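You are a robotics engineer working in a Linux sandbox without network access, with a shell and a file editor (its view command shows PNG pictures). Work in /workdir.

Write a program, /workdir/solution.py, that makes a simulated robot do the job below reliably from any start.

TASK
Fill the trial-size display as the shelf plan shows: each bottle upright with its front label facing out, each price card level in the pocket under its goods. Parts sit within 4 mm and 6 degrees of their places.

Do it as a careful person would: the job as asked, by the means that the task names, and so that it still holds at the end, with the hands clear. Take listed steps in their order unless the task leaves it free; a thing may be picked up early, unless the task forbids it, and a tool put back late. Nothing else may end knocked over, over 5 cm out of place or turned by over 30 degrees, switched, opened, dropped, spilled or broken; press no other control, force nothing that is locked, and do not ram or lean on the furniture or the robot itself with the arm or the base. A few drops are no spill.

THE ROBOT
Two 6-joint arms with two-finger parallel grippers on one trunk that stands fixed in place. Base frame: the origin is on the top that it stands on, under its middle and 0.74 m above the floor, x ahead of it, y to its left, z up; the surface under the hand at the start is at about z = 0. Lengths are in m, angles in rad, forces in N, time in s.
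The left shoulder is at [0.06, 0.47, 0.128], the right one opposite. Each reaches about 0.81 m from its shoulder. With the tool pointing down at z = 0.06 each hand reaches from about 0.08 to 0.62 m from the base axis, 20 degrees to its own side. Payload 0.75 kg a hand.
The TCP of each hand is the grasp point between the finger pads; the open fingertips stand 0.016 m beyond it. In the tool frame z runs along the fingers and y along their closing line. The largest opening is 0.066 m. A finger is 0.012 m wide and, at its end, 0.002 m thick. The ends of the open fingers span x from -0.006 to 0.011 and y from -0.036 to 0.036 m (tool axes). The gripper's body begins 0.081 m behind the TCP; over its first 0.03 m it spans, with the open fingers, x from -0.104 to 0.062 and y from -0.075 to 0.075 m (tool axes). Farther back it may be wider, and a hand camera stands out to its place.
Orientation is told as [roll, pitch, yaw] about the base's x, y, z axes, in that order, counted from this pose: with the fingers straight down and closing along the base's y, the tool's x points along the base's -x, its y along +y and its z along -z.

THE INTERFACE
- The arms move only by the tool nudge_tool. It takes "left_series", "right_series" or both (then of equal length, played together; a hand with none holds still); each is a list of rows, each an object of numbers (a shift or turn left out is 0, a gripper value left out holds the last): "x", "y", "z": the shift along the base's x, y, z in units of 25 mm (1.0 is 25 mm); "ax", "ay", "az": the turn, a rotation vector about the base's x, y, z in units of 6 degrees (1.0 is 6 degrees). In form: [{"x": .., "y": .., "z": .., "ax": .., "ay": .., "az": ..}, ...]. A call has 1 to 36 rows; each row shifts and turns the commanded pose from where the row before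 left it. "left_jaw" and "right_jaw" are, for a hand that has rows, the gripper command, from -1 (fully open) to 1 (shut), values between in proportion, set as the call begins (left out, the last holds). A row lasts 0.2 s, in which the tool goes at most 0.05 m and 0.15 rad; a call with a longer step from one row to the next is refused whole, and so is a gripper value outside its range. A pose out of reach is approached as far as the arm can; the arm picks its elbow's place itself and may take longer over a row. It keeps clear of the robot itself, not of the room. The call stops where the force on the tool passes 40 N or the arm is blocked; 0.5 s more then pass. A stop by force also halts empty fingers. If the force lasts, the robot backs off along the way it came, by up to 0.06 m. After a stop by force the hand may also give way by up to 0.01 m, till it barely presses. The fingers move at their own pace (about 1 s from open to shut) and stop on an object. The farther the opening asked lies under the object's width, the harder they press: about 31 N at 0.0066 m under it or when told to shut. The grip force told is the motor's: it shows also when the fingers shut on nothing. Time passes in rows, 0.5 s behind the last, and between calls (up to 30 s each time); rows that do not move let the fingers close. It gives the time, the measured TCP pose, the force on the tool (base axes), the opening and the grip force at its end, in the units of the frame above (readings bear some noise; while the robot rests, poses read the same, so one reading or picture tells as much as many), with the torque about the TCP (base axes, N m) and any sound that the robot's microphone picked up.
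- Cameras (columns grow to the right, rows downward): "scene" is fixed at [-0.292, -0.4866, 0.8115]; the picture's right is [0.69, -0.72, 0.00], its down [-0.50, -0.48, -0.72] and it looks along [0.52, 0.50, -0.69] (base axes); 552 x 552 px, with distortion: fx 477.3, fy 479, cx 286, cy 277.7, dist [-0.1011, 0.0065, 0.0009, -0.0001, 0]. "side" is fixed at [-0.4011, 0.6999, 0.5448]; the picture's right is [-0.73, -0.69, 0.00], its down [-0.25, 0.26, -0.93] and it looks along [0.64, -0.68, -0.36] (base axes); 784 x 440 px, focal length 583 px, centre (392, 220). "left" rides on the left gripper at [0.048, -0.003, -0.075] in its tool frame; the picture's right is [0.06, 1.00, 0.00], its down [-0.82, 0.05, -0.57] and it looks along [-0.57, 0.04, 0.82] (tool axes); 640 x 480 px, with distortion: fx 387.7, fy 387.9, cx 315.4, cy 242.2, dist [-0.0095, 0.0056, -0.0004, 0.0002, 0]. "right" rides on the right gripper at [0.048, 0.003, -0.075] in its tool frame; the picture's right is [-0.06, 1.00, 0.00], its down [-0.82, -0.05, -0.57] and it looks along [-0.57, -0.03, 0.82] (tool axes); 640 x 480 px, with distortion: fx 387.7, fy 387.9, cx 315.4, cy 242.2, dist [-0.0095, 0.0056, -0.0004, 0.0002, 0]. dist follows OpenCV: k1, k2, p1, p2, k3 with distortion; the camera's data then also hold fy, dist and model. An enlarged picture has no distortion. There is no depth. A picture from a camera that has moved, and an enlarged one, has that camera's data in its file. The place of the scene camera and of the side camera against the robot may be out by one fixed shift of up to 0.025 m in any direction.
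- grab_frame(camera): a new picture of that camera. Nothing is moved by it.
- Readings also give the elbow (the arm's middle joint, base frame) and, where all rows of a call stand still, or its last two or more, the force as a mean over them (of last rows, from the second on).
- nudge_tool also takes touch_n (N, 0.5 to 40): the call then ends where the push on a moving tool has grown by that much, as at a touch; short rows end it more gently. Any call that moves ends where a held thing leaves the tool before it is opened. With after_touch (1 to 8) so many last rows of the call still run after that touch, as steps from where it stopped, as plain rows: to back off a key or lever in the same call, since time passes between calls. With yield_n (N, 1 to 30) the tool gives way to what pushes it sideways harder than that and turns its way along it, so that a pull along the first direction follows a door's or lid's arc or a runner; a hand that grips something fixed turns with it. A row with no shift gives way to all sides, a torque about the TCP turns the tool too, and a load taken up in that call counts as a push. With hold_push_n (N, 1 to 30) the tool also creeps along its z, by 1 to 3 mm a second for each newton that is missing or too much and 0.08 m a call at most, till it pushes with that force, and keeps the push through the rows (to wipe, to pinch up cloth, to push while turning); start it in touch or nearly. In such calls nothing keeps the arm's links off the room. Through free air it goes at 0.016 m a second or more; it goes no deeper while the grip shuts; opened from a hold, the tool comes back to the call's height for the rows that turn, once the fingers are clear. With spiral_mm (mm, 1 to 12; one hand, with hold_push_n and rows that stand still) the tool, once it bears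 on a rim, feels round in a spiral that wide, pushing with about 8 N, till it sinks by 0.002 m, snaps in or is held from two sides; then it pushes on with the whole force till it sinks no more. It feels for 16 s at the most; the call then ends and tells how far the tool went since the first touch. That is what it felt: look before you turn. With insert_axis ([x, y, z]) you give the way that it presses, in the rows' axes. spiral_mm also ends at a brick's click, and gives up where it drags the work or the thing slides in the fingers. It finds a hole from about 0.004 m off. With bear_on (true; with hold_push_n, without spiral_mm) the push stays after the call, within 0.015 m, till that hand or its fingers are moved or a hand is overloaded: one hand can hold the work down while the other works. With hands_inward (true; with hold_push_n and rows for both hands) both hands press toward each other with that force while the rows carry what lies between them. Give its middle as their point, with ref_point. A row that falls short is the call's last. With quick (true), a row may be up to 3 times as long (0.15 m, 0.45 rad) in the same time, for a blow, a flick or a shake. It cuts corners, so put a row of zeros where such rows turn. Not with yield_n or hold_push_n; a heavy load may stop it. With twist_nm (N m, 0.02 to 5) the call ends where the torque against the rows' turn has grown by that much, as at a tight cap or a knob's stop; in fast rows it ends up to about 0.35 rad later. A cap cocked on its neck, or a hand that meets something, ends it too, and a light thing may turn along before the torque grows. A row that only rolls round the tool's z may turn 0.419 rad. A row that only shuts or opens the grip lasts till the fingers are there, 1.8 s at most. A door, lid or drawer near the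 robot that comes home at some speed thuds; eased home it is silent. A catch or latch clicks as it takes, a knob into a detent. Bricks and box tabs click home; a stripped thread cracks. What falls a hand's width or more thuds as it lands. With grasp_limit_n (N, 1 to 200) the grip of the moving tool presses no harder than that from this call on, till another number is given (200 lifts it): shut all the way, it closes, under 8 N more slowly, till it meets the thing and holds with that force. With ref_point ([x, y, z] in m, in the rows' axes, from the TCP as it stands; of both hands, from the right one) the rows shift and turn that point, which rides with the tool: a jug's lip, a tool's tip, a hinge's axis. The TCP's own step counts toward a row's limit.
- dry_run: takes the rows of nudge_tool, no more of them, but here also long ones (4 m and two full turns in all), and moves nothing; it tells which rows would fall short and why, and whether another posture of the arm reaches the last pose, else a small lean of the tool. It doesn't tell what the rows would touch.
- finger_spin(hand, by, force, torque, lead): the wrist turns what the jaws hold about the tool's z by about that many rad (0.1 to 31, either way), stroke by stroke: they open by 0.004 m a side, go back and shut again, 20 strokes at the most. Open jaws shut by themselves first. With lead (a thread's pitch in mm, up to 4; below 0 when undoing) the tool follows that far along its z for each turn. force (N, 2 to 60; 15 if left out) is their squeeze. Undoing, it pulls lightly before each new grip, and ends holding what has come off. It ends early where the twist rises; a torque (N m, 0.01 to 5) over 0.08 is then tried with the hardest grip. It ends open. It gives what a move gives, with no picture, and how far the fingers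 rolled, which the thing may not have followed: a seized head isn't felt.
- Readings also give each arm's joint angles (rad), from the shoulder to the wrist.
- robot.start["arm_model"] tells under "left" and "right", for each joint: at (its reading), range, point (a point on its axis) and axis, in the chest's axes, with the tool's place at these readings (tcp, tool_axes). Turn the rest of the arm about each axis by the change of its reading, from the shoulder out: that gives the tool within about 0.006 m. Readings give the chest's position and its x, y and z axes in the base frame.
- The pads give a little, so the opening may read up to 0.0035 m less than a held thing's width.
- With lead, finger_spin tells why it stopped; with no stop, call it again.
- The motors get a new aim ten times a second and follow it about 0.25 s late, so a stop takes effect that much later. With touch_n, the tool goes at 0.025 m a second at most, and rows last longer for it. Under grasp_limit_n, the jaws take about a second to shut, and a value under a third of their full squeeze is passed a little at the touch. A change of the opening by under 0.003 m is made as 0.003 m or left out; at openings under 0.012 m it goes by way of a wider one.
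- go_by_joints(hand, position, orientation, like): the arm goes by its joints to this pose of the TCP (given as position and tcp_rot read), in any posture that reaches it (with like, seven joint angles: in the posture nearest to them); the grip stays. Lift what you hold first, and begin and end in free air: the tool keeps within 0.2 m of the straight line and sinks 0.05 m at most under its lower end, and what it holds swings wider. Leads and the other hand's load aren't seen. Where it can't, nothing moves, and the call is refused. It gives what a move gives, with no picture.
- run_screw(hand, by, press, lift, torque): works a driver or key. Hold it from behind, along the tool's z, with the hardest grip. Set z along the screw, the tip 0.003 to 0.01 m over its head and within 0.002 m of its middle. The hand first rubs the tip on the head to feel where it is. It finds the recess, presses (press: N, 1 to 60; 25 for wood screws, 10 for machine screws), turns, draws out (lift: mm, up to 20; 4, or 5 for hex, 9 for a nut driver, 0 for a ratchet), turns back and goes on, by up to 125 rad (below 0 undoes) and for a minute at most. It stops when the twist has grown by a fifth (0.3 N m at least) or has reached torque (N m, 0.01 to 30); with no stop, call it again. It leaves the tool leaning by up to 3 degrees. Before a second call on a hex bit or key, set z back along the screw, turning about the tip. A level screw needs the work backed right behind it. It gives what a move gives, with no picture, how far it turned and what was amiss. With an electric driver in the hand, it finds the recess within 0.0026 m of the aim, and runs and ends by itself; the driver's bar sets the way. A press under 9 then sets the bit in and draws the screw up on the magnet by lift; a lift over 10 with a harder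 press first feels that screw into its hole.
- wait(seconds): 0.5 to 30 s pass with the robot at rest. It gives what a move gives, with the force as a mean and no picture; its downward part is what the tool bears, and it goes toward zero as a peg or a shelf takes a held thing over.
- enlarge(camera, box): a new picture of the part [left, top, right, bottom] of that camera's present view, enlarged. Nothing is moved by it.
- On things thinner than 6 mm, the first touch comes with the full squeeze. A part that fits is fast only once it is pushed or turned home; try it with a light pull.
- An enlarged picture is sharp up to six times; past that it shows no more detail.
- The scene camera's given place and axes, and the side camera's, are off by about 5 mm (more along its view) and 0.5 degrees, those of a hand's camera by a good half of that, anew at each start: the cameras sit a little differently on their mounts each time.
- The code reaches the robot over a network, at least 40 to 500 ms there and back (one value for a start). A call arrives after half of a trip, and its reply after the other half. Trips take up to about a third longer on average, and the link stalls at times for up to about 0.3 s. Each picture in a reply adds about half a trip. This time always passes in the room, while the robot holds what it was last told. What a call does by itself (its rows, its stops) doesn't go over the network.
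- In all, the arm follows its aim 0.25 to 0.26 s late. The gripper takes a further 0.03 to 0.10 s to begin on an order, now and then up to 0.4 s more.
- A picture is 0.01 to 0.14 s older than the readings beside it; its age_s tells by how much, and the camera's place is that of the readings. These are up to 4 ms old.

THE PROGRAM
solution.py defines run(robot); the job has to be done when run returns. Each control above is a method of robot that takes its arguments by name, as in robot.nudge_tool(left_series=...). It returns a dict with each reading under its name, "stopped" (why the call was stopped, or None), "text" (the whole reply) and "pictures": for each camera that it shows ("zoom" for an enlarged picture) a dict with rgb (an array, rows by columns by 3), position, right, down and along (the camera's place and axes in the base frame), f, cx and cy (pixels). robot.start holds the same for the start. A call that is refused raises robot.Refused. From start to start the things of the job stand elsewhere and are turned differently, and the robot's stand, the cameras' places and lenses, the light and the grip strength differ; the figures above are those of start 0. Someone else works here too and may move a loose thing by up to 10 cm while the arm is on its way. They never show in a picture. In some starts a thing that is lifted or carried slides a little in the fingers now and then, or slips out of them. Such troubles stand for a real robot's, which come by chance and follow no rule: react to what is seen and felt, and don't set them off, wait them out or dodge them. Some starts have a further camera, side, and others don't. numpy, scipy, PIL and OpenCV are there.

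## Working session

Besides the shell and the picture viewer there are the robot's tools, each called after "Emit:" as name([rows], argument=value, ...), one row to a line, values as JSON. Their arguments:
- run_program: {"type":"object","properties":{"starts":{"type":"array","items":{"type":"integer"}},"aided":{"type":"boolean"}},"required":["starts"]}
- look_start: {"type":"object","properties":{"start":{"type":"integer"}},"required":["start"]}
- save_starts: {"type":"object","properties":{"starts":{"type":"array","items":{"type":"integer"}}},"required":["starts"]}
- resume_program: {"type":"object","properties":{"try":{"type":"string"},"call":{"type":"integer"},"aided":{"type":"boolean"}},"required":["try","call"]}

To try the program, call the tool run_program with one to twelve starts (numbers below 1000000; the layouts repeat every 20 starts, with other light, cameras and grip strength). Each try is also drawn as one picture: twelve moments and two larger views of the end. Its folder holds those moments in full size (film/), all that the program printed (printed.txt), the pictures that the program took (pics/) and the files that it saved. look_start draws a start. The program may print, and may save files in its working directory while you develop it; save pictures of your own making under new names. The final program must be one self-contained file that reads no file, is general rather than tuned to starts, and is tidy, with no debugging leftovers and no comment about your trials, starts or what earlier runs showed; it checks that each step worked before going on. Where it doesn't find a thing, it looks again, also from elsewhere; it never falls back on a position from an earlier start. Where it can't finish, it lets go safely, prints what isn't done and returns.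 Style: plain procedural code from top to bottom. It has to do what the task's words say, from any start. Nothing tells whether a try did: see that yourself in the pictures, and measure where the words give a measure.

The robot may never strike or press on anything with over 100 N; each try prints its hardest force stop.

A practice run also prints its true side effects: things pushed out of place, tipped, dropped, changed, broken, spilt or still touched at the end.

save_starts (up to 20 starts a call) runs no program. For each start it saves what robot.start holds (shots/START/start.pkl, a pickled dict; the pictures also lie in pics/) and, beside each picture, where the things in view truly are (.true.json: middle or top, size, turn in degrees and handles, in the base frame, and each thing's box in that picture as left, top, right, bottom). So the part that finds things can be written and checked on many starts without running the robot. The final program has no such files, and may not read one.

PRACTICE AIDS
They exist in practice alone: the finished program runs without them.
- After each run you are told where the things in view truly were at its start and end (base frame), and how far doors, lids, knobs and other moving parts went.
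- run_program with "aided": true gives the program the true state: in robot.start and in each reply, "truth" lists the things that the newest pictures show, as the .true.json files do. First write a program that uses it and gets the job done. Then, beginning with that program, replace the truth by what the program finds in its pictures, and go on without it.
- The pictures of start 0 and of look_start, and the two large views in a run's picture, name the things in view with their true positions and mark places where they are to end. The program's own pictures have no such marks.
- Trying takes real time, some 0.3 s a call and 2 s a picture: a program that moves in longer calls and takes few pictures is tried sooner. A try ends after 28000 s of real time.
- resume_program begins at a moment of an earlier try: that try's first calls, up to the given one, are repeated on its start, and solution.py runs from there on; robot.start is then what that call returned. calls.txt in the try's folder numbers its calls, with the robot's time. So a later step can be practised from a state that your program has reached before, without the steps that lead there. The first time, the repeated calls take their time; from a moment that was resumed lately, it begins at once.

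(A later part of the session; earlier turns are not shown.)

View /workdir/v/a.png

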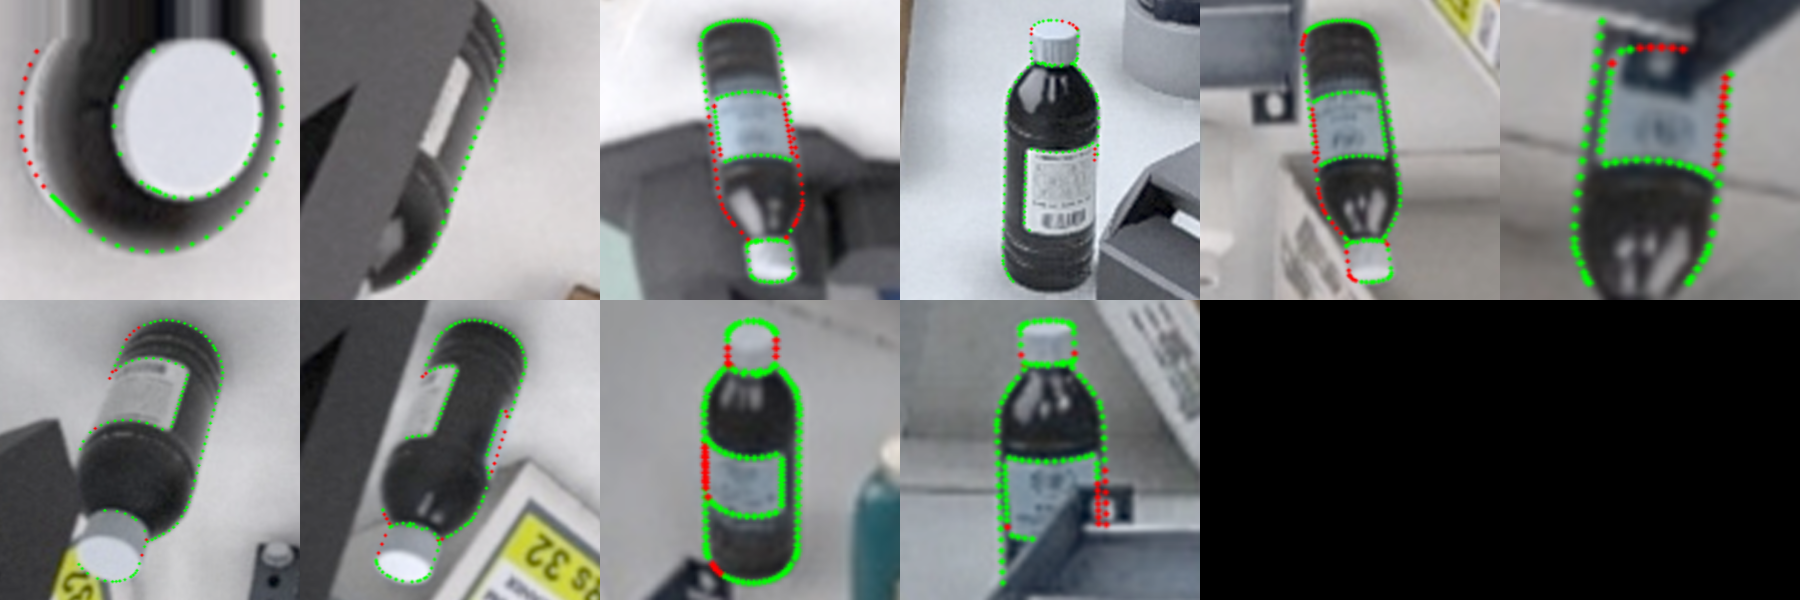

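```bash
cd /workdir && ls -la . src dev && wc -l src/*.py && cat mk.sh && cat src/a_head.py src/b_models.py
```

```text
.:
total 100
drwxr-xr-x  9 agent agent  4096 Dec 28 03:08 .
drwxr-xr-x 22 root  root   4096 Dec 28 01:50 ..
drwxr-xr-x  2 agent agent  4096 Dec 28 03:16 dev
-rwxr-xr-x  1 agent agent   114 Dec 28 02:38 mk.sh
drwxr-xr-x  2 agent agent  4096 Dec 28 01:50 pics
drwxr-xr-x 18 agent agent  4096 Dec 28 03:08 runs
drwxr-xr-x 22 agent agent  4096 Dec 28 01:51 shots
-rw-r--r--  1 agent agent 59064 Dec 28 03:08 solution.py
drwxr-xr-x  2 agent agent  4096 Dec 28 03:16 src
drwxr-xr-x  3 agent agent  4096 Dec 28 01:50 start0
drwxr-xr-x  2 agent agent  4096 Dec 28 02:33 v

dev:
total 1056
drwxr-xr-x 2 agent agent   4096 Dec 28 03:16 .
drwxr-xr-x 9 agent agent   4096 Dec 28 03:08 ..
-rw-r--r-- 1 agent agent   3200 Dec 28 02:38 aid.py
-rw-r--r-- 1 agent agent   2860 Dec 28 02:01 ba.py
-rw-r--r-- 1 agent agent   2012 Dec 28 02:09 base.py
-rw-r--r-- 1 agent agent   2106 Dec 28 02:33 body.py
-rw-r--r-- 1 agent agent   1597 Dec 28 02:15 c7.pkl
-rw-r--r-- 1 agent agent    820 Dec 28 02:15 c7.py
-rw-r--r-- 1 agent agent   2419 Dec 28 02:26 col.py
-rw-r--r-- 1 agent agent   1680 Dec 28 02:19 cover.py
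-rw-r--r-- 1 agent agent    679 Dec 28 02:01 crop.py
-rw-r--r-- 1 agent agent   2784 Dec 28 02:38 dbg.py
-rw-r--r-- 1 agent agent    598 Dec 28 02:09 f1.py
-rw-r--r-- 1 agent agent   1718 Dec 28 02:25 fing.py
-rw-r--r-- 1 agent agent    437 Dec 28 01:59 fit1.py
-rw-r--r-- 1 agent agent   8686 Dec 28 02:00 fit2.pkl
-rw-r--r-- 1 agent agent   1908 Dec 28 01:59 fit2.py
-rw-r--r-- 1 agent agent 897176 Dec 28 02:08 fit3.pkl
-rw-r--r-- 1 agent agent   1603 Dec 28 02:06 fit3.py
-rw-r--r-- 1 agent agent   2569 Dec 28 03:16 h1.py
-rw-r--r-- 1 agent agent    558 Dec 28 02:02 k1.py
-rw-r--r-- 1 agent agent    733 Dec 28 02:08 k2.py
-rw-r--r-- 1 agent agent   1257 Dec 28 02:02 kin.py
-rw-r--r-- 1 agent agent    313 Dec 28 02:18 lay.py
-rw-r--r-- 1 agent agent   3671 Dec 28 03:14 lib.py
-rw-r--r-- 1 agent agent   1522 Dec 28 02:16 rect.py
-rw-r--r-- 1 agent agent    773 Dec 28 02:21 sag.py
-rw-r--r-- 1 agent agent   1493 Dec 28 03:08 servo_exp.py
-rw-r--r-- 1 agent agent   2631 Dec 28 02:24 shape.py
-rw-r--r-- 1 agent agent    672 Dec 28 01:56 sheet.py
-rw-r--r-- 1 agent agent   1019 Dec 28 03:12 sv.py
-rw-r--r-- 1 agent agent    441 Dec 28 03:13 sv2.py
-rw-r--r-- 1 agent agent   1118 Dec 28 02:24 t1.py
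-rw-r--r-- 1 agent agent   1087 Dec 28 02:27 t2.py
-rw-r--r-- 1 agent agent    952 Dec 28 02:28 t3.py
-rw-r--r-- 1 agent agent    580 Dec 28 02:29 t4.py
-rw-r--r-- 1 agent agent    969 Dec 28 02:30 t5.py
-rw-r--r-- 1 agent agent   1493 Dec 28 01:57 tri.py
-rw-r--r-- 1 agent agent   1603 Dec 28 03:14 unwrap.py
-rw-r--r-- 1 agent agent   6831 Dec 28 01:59 vis.py
-rw-r--r-- 1 agent agent   4836 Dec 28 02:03 vis2.py

src:
total 92
drwxr-xr-x 2 agent agent  4096 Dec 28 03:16 .
drwxr-xr-x 9 agent agent  4096 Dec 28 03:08 ..
-rw-r--r-- 1 agent agent  2703 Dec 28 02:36 a_head.py
-rw-r--r-- 1 agent agent 13380 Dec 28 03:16 b_models.py
-rw-r--r-- 1 agent agent  4518 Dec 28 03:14 c_arms.py
-rw-r--r-- 1 agent agent 17360 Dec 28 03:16 d_vision.py
-rw-r--r-- 1 agent agent  8047 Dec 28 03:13 e_motion.py
-rw-r--r-- 1 agent agent  5749 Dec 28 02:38 f_looking.py
-rw-r--r-- 1 agent agent  6458 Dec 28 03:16 g_parts.py
-rw-r--r-- 1 agent agent  8768 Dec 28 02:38 h_job.py
   92 src/a_head.py
  209 src/b_models.py
   85 src/c_arms.py
  304 src/d_vision.py
  173 src/e_motion.py
  121 src/f_looking.py
  128 src/g_parts.py
  192 src/h_job.py
 1304 total
#!/bin/sh
cd /workdir; cat src/?_*.py "$@" > solution.py; python3 -m py_compile solution.py && rm -rf __pycache__
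"""Fill the trial-size display as its shelf plan shows.

The program looks the top over with the hand cameras and fits models of the display, the plan, the
bottles and the cards to what it sees. The display also serves as the target on which the arms and
the cameras are calibrated. Bottles are carried by their caps and cards by their faces; each part
is measured in the hand before it is set down, and again after it was let go.
"""
from itertools import permutations
from types import SimpleNamespace as Record

import cv2
import numpy as np
from scipy.sparse.csgraph import dijkstra
from scipy.spatial.transform import Rotation

MM = 1e-3
DEG = np.pi / 180
UP = np.array([0, 0, 1.0])
FINGERS_DOWN = np.diag([-1., 1, -1])
PADS = np.array([4, 0, 7]) * MM
rng = np.random.default_rng(0)


class Trouble(Exception):
    """A step did not go as planned."""


# ---------------------------------------------------------------- poses (4 x 4 matrices, or stacks of them)

def turn(vector):
    return Rotation.from_rotvec(vector).as_matrix()


def about(axis, angle):
    return turn(np.multiply.outer(angle, np.eye(3)[axis]))


def pointing(azimuth, pitch):
    """The tool's axes when the fingers lean by pitch from straight down toward azimuth."""
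    return about(2, azimuth) @ about(1, -pitch) @ FINGERS_DOWN


def pose(position=(0, 0, 0), axes=np.eye(3)):
    T = np.zeros(np.broadcast_shapes(np.shape(position)[:-1], np.shape(axes)[:-2]) + (4, 4))
    T[..., :3, :3], T[..., :3, 3], T[..., 3, 3] = axes, position, 1
    return T


def inverse(T):
    return np.linalg.inv(T)


def apply(T, points):
    return points @ np.swapaxes(T[..., :3, :3], -1, -2) + T[..., None, :3, 3]


def nudged(T, step):
    """T after a shift and a turn about its own origin, both in base axes."""
    return pose(T[..., :3, 3] + step[..., :3], turn(step[..., 3:]) @ T[..., :3, :3])


def raised(T, height):
    return pose(np.multiply.outer(height, UP)) @ T


def offset(T, start):
    """The step that nudges start to T."""
    spin = Rotation.from_matrix(T[..., :3, :3] @ np.swapaxes(start[..., :3, :3], -1, -2))
    return np.concatenate([T[..., :3, 3] - start[..., :3, 3], spin.as_rotvec()], -1)


def length(v):
    return np.linalg.norm(v, axis=-1)


def unit(v):
    return v / (length(v)[..., None] + 1e-12)


def grid(*axes):
    return np.stack(np.meshgrid(*axes, indexing='ij'), -1).reshape(-1, len(axes)).astype(float)


def heading(T):
    return np.arctan2(-T[..., 0, 1], T[..., 1, 1])


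def spread(shift, height, tilt, yaw):
    """Covariance of a pose from its likely errors in mm and degrees."""
    return np.diag(np.square([shift * MM, shift * MM, height * MM, tilt * DEG, tilt * DEG, yaw * DEG]))


# ---------------------------------------------------------------- the things, in mm
# A thing's origin is the middle of its foot; its front faces -x and its z points up.

# How much an edge brightens each kind of channel, as weights on the roots of red, green and blue.
CHANNELS = {'light': (.5, .5, 0), 'dark': (-.35, -.35, -.3), 'pink': (.5, -1, .5), 'amber': (.7, .3, -1),
            'teal': (-1, .6, .4), 'green': (0, 1, 0), 'any': (0, 0, 0)}
COLOURS = ['pink', 'amber', 'teal', 'dark', 'pale', 'yellow', 'slate', 'green', 'wood', 'red']

# sections: height, half depth, half width, side shift and squareness, from the foot to the top
# labels: half angle, foot and top of the front label and of the back label
# band: foot and top of the dark band that only the front label has
BOTTLES = {
    'floor cleaner': Record(
        colour='pink', cap='green', collar=125.6, band=(24.3, 37.5),
        sections=[(0, 12.4, 24.4, 0, 3.2), (3.8, 16.6, 27.6, 0, 3.2), (12, 16.9, 27.9, 0, 3.2), (45.4, 16.6, 27.1, 0, 3.3),
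                  (95.1, 16.9, 28.2, 0, 3.3), (107.1, 16.3, 28.1, 0, 3), (114.8, 14.6, 22.9, 0, 2.6), (123.1, 11, 11.4, 0, 2.1),
                  (125.6, 10, 10, 0, 2), (125.6, 11.8, 11.8, 0, 2), (144.7, 11.8, 11.8, 0, 2), (145.7, 11, 11, 0, 2)],
        labels=[(54.2, 24.3, 90.3), (50.3, 24, 90.1)]),
    'disinfectant': Record(
        colour='dark', cap='pale', collar=117.2, band=(34.4, 43.1),
        sections=[(0, 20.4, 20.4, 0, 2), (5.2, 22.7, 22.7, 0, 2), (88.7, 22.7, 22.7, 0, 2), (96.6, 21.4, 21.4, 0, 2),
                  (104.7, 16.7, 16.7, 0, 2), (112.7, 10.3, 10.3, 0, 2), (117.2, 9.5, 9.5, 0, 2), (117.2, 11.3, 11.3, 0, 2),
                  (130.8, 11.3, 11.3, 0, 2), (131.8, 10.5, 10.5, 0, 2)],
        labels=[(58.8, 43.1, 77.9), (50.4, 34.4, 77.8)]),
    'toilet cleaner': Record(
        colour='teal', cap='pale', collar=128.5, band=(11, 26),
        sections=[(0, 13.6, 28.2, 0, 3), (4.9, 17.4, 30.8, 0, 3.4), (83.6, 17.6, 31.3, 0, 3.5), (95.2, 16.8, 31.6, .2, 3),
                  (107, 14.1, 25.6, 6.8, 2.8), (119.2, 12.3, 18.7, 11.9, 2.5), (125, 11.5, 15, 11.5, 2.3), (128.5, 10, 10, 7.8, 2),
                  (128.5, 11.1, 11.1, 7.8, 2), (138.4, 11.1, 11.1, 7.8, 2), (138.4, 9, 8.2, 5.9, 2), (144, 5.5, 6.7, 3.1, 2),
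                  (150, 2.5, 2, -1.9, 2)],
        labels=[(57, 26, 84.4), (53, 11, 84.7)]),
    'bathroom cleaner': Record(
        colour='amber', cap='pale', collar=126.6, band=(27.6, 40.5),
        sections=[(0, 14.1, 21.3, 0, 3.3), (3.8, 16.9, 24.2, 0, 3.3), (16.5, 17.1, 24.5, 0, 3.4), (26.3, 16.6, 22.7, 0, 3.7),
                  (95.3, 16.8, 22.4, 0, 3.6), (106.5, 17.2, 24.2, 0, 3.5), (115, 17.2, 24.2, 0, 3.3), (121.7, 13.8, 17.6, 0, 2.6),
                  (126.6, 10, 10, 0, 2), (126.6, 12, 12, 0, 2), (144.9, 12, 12, 0, 2), (145.9, 11, 11, 0, 2)],
        labels=[(52.1, 27.6, 92.6), (47.4, 27.2, 92.7)]),
}


def edge_points(points, along, toward, channel, facing=(0, 0, 0), outer=0):
    """Rows of: point, direction, side on which the channel is higher, channel, face normal, outline flag."""
    parts = [points, along, toward, CHANNELS[channel], facing, [outer]]
    return np.hstack([np.broadcast_to(part, (len(points), np.shape(part)[-1])) for part in parts])


def line(start, end, toward, channel='light', facing=(0, 0, 0), outer=0, step=5):
    start, end = np.array(start, float), np.array(end, float)
    count = max(2, round(length(end - start) / step))
    points = start + np.outer((np.arange(count) + .5) / count, end - start)
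    return edge_points(points * MM, unit(end - start), toward, channel, facing, outer)


def spots(points, normal, colour):
    """Rows of: point, surface normal and the number of the colour there."""
    return np.column_stack([points * MM, np.broadcast_to(normal, points.shape), np.full(len(points), COLOURS.index(colour))])


def balls_at(points, radius):
    return np.column_stack([points, np.broadcast_to(radius, len(points))]) * MM


def grasps_at(point, azimuths):
    """Tool poses that put the middle of the pads on this point, with the fingers closing level."""
    azimuth, pitch = grid(azimuths, np.arange(-60, 61, 7.5)).T * DEG
    return pose(np.array(point) * MM, pointing(azimuth, pitch)) @ pose(-PADS)


def section_at(sections, z):
    return [np.interp(z, sections[:, 0], column) for column in sections.T[1:]]


def skin(z, depth, width, shift, squareness, angle):
    radius = (abs(np.cos(angle) / depth) ** squareness + abs(np.sin(angle) / width) ** squareness) ** (-1 / squareness)
    return np.stack(np.broadcast_arrays(-radius * np.cos(angle), shift + radius * np.sin(angle), z), -1)


def bottle_model(spec):
    sections = np.array(spec.sections, float)
    closed = np.vstack([sections[0] * [1, .01, .01, 1, 1], sections, sections[-1] * [1, .01, .01, 1, 1]])
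    rings = np.vstack([np.linspace(a, b, int(length((b - a)[:3]) / 5) + 1, endpoint=False)
                       for a, b in zip(closed, closed[1:])] + [closed[-1]])
    angles = np.arange(48) * 2 * np.pi / 48
    mesh = skin(*rings.T[:, :, None], angles)
    middles = (mesh[1:] + mesh[:-1]) / 2
    normals = np.cross(np.diff(mesh, axis=0), np.roll(middles, -1, 1) - np.roll(middles, 1, 1))
    areas, normals = length(normals).ravel(), unit(normals)

    def surface(z, angle):
        return skin(z, *section_at(sections, z), angle)

    edges = []
    on_label = np.zeros(middles.shape[:2], bool)
    for middle, (half, foot, top) in zip((0, np.pi), spec.labels):
        half *= DEG
        on_label |= (np.cos(angles - middle) > np.cos(half)) & (middles[..., 2] > foot) & (middles[..., 2] < top)
        across, upward = np.linspace(-.85, .85, 12) * half + middle, np.arange(foot + 3, top - 2, 3.)
        for z, angle, rise, swing in ((foot, across, -1, 0), (top, across, 1, 0),
                                      (upward, middle - half, 0, -1), (upward, middle + half, 0, 1)):
            z, angle = np.broadcast_arrays(z, angle)
            points = surface(z, angle)
            round_, up = unit(surface(z, angle + .01) - points), unit(surface(z + .1, angle) - points)
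            edges.append(edge_points(points * MM, round_ if rise else up, rise * up + swing * round_, spec.colour,
                                     np.cross(up, round_)))
    if spec.labels[0][1] < spec.band[1]:
        points = surface(spec.band[1], np.linspace(-45, 45, 12) * DEG)
        edges.append(edge_points(points * MM, unit(np.gradient(points, axis=0)), UP, 'light', (-1, 0, 0)))
    foot, top = spec.band
    bands = [surface(*grid(heights, np.linspace(-43, 43, 9) * DEG + side).T) * MM
             for side in (0, np.pi) for heights in (np.linspace(foot + 2, top - 2, 4), np.linspace(top + 3, top + 22, 4))]
    on_cap = middles[..., 2] > spec.collar
    chosen = np.searchsorted(np.cumsum(areas) / areas.sum(), np.arange(110) * .618034 % 1)
    depth, width, height = sections[:, 1].max(), sections[:, 2].max(), sections[-1, 0]
    radius, _, side, _ = section_at(sections, spec.collar + 3)
    return Record(
        sections=sections * [MM, MM, MM, MM, 1], mesh=mesh * MM, middles=middles * MM, normals=normals,
        collar=spec.collar * MM, colour=spec.colour, bands=np.reshape(bands, (2, 2, -1, 3)), edges=np.vstack(edges),
        spots=np.vstack([spots(middles.reshape(-1, 3)[[k]], normals.reshape(-1, 3)[k],
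                               spec.cap if on_cap.flat[k] else 'pale' if on_label.flat[k] else spec.colour) for k in chosen]),
        boxes=np.array([[(-depth, -width, 0), (depth, width, spec.collar - 5)],
                        [(-radius, side - radius, spec.collar - 5), (radius, side + radius, height)]]) * MM,
        balls=balls_at(surface(*grid(np.linspace(2, spec.collar - 12, 5), np.arange(8) * np.pi / 4).T), 3),
        grasps=grasps_at((0, side, spec.collar + 10.5), np.arange(0, 360, 15)), thickness=2 * radius * MM, opening=46 * MM, lift=28 * MM,
        middle=np.array([[0, 0, height / 2]]) * MM)


def frame_lines(y, z, inside, channel):
    """The four sides of a rectangle that is printed on a card; inside is 1 if the channel is higher there."""
    corners = [(-.5, y[0], z[0]), (-.5, y[1], z[0]), (-.5, y[1], z[1]), (-.5, y[0], z[1])]
    return [line(a, b, inside * np.cross((1, 0, 0), unit(np.subtract(b, a))), channel, (-1, 0, 0), step=2.5)
            for a, b in zip(corners, corners[1:] + corners[:1])]


def card_model(spec):
    front = (-1, 0, 0)
    edges = frame_lines((-37.7, 15.5), (29.3, 49.3), 1, 'light') + frame_lines((-39, 39), (0, 51), 1, 'any')
    edges.append(line((-.5, -38, 28.1), (-.5, 38, 28.1), -UP, 'light', front, step=2.5))
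    for y in ((-36.4, -1.1), (1.1, 36.4)):
        foot, right, _, left = frame_lines(y, (2, 20), -1, 'amber')
        edges += [foot, right, left] + [line((-.5, y[0], z), (-.5, y[1], z), way * UP, 'green', front, step=2.5) for z, way in ((20, -1), (25.9, 1))]
    return Record(
        edges=np.vstack(edges), boxes=np.array([[(-.5, -39, 0), (.5, 39, 51)]]) * MM, middle=np.array([[0, 0, 25.5]]) * MM,
        spots=np.vstack([spots(grid([0], [19, 23, 33, 37], [31, 35, 39.5, 44, 48.5]), front, spec.colour),
                         spots(grid([0], np.linspace(-33, 11, 6), [31, 39.5, 47]), front, 'pale'),
                         spots(grid([0], [-34, -5, 5, 9, 30, 34], [23]), front, 'red'),
                         spots(grid([0], [-38, 0, 38], [21, 26.5]), front, 'yellow')]),
        balls=balls_at(grid([0], np.linspace(-38, 38, 5), [1, 25, 50]), 2),
        grasps=grasps_at((0, 0, 46), [-90, 90]), thickness=MM, opening=22 * MM, lift=50 * MM)


def rail_model():
    along = np.linspace(-180, 180, 19)
    return Record(boxes=np.array([[(-13, -192, 0), (13, 192, 5)], [(-4.5, -185, 0), (4.5, 185, 25)]]) * MM, spots=np.vstack([
        spots(grid([-9, 9], along, [5]), UP, 'wood'), spots(grid([-35, 35], along[::3], [0]), UP, 'pale'),
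        spots(grid([-8, 0, 8], [-210, 210], [0]), UP, 'pale')]))


def display_model():
    half, lip, rails = 181, (-79, 11.3), [(-59.5, 41, 9), (9.4, 71.2, 77.5)]
    boxes = [[(lip[0], -half, 0), (-68, half, lip[1])], [(-68, -half, 0), (9, half, 41)],
             [(9, -half, 0), (79.5, half, 71.2)], [(77.5, -half, 0), (79.5, half, 94.3)]]
    edges = [line((x, -half, z), (x, half, z), toward, outer=1)
             for x, z, toward in ((lip[0], 0, (-1, 0, -1)), (*lip, (-1, 0, 1)), (79.5, 94.3, (1, 0, 1)))]
    for front, floor, back in rails:
        boxes.append([(front, -half, floor), (front + 2.7, half, floor + 6)])
        edges += [line((front + 1.35 - 1.35 * s, -half, floor + 6), (front + 1.35 - 1.35 * s, half, floor + 6), (s, 0, 0))
                  for s in (-1, 1)]
        for y in (-180, -90, 0, 90, 180):
            boxes.append([(front + 2.7, y - 1.35, floor), (back, y + 1.35, floor + 7.8)])
            edges += [line((front + 5, y + 1.35 * s, floor + 7.8), (back - 2, y + 1.35 * s, floor + 7.8), (0, -s, 0), step=2.5)
                      for s in (-1, 1) if y * s < 180]
    for s in (-1, 1):
        y = s * half
        edges += [line((a, y, 0), (b, y, 0), (0, s, -1), outer=1) for a, b in ((lip[0], -48), (-13, 57))]
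        edges += [line((x, y, a), (x, y, b), (-1, s, 0), outer=1) for x, a, b in ((lip[0], 0, lip[1]), (-68, lip[1], 41), (9, 49, 71))]
        edges += [line((8.7, s * 75.3, 51.3), (8.7, s * 75.3, 70.7), (0, -s, 0), step=1.3),
                  line((8.7, -75.3, 61 + 9.7 * s), (8.7, 75.3, 61 + 9.7 * s), (0, 0, -s), step=2.5)]
    across = np.linspace(-165, 165, 10)
    return Record(boxes=np.array(boxes) * MM, edges=np.vstack(edges), spots=np.vstack([
        spots(grid([9], np.linspace(-68, 68, 14), [61]), (-1, 0, 0), 'yellow'),
        spots(grid([9], [-160, -110, 110, 160], [61]), (-1, 0, 0), 'slate'),
        spots(grid([-68], across, [20]), (-1, 0, 1), 'slate'), spots(grid([77], across, [82]), (-1, 0, 1), 'slate'),
        *[spots(grid([-50, -15, 20, 55], [s * half], [25]), (0, s, 0), 'slate') for s in (-1, 1)],
        spots(grid([-105], across, [0]), UP, 'pale'), spots(grid([-60, -30, 0, 30, 60], [-215, 215], [0]), UP, 'pale')]))


def on_board(across, upward):
    """Points on the leaning face of the shelf plan; across runs to the left."""
    u, w = grid(across, upward).T
    return np.column_stack([w * np.sin(28 * DEG), u, 2 + w * np.cos(28 * DEG)])


def board_model():
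    normal, lanes = (-np.cos(28 * DEG), 0, np.sin(28 * DEG)), np.array([148.5, 49.5, -49.5, -148.5])
    steps = [[(z * np.tan(28 * DEG) - 2, -210, z), (193, 210, z + 33.2)] for z in np.arange(8) * 33.2]
    return Record(boxes=np.array(steps) * MM, normal=normal, lanes=lanes, spots=np.vstack([
        spots(on_board(np.add.outer(lanes, [-42, -10, 20, 42]).ravel(), [27, 46]), normal, 'yellow'),
        spots(on_board([-198, -99, 0, 99, 198], [30, 60, 84]), normal, 'slate'),
        spots(on_board([-195, -99, 0, 99, 195], [105, 150, 200, 243]), normal, 'pale'),
        spots(on_board(lanes - 10, [66]), normal, 'pale')]))


def fingers_model():
    """The outline of the fully open fingers in the tool frame, as the hand's own camera sees it."""
    return Record(boxes=np.zeros((0, 2, 3)), edges=np.vstack([
        line((a[0], y, a[1]), (b[0], y, b[1]), toward, step=step) for y in (-33, 33) for a, b, toward, step in (
            ((-.3, 15.9), (8, 15.9), UP, .5), ((-1.5, 14.9), (-8.4, -29), (-1, 0, 0), 1.5), ((9.6, 14.9), (22.1, -24), (1, 0, 0), 1.5))]))
```

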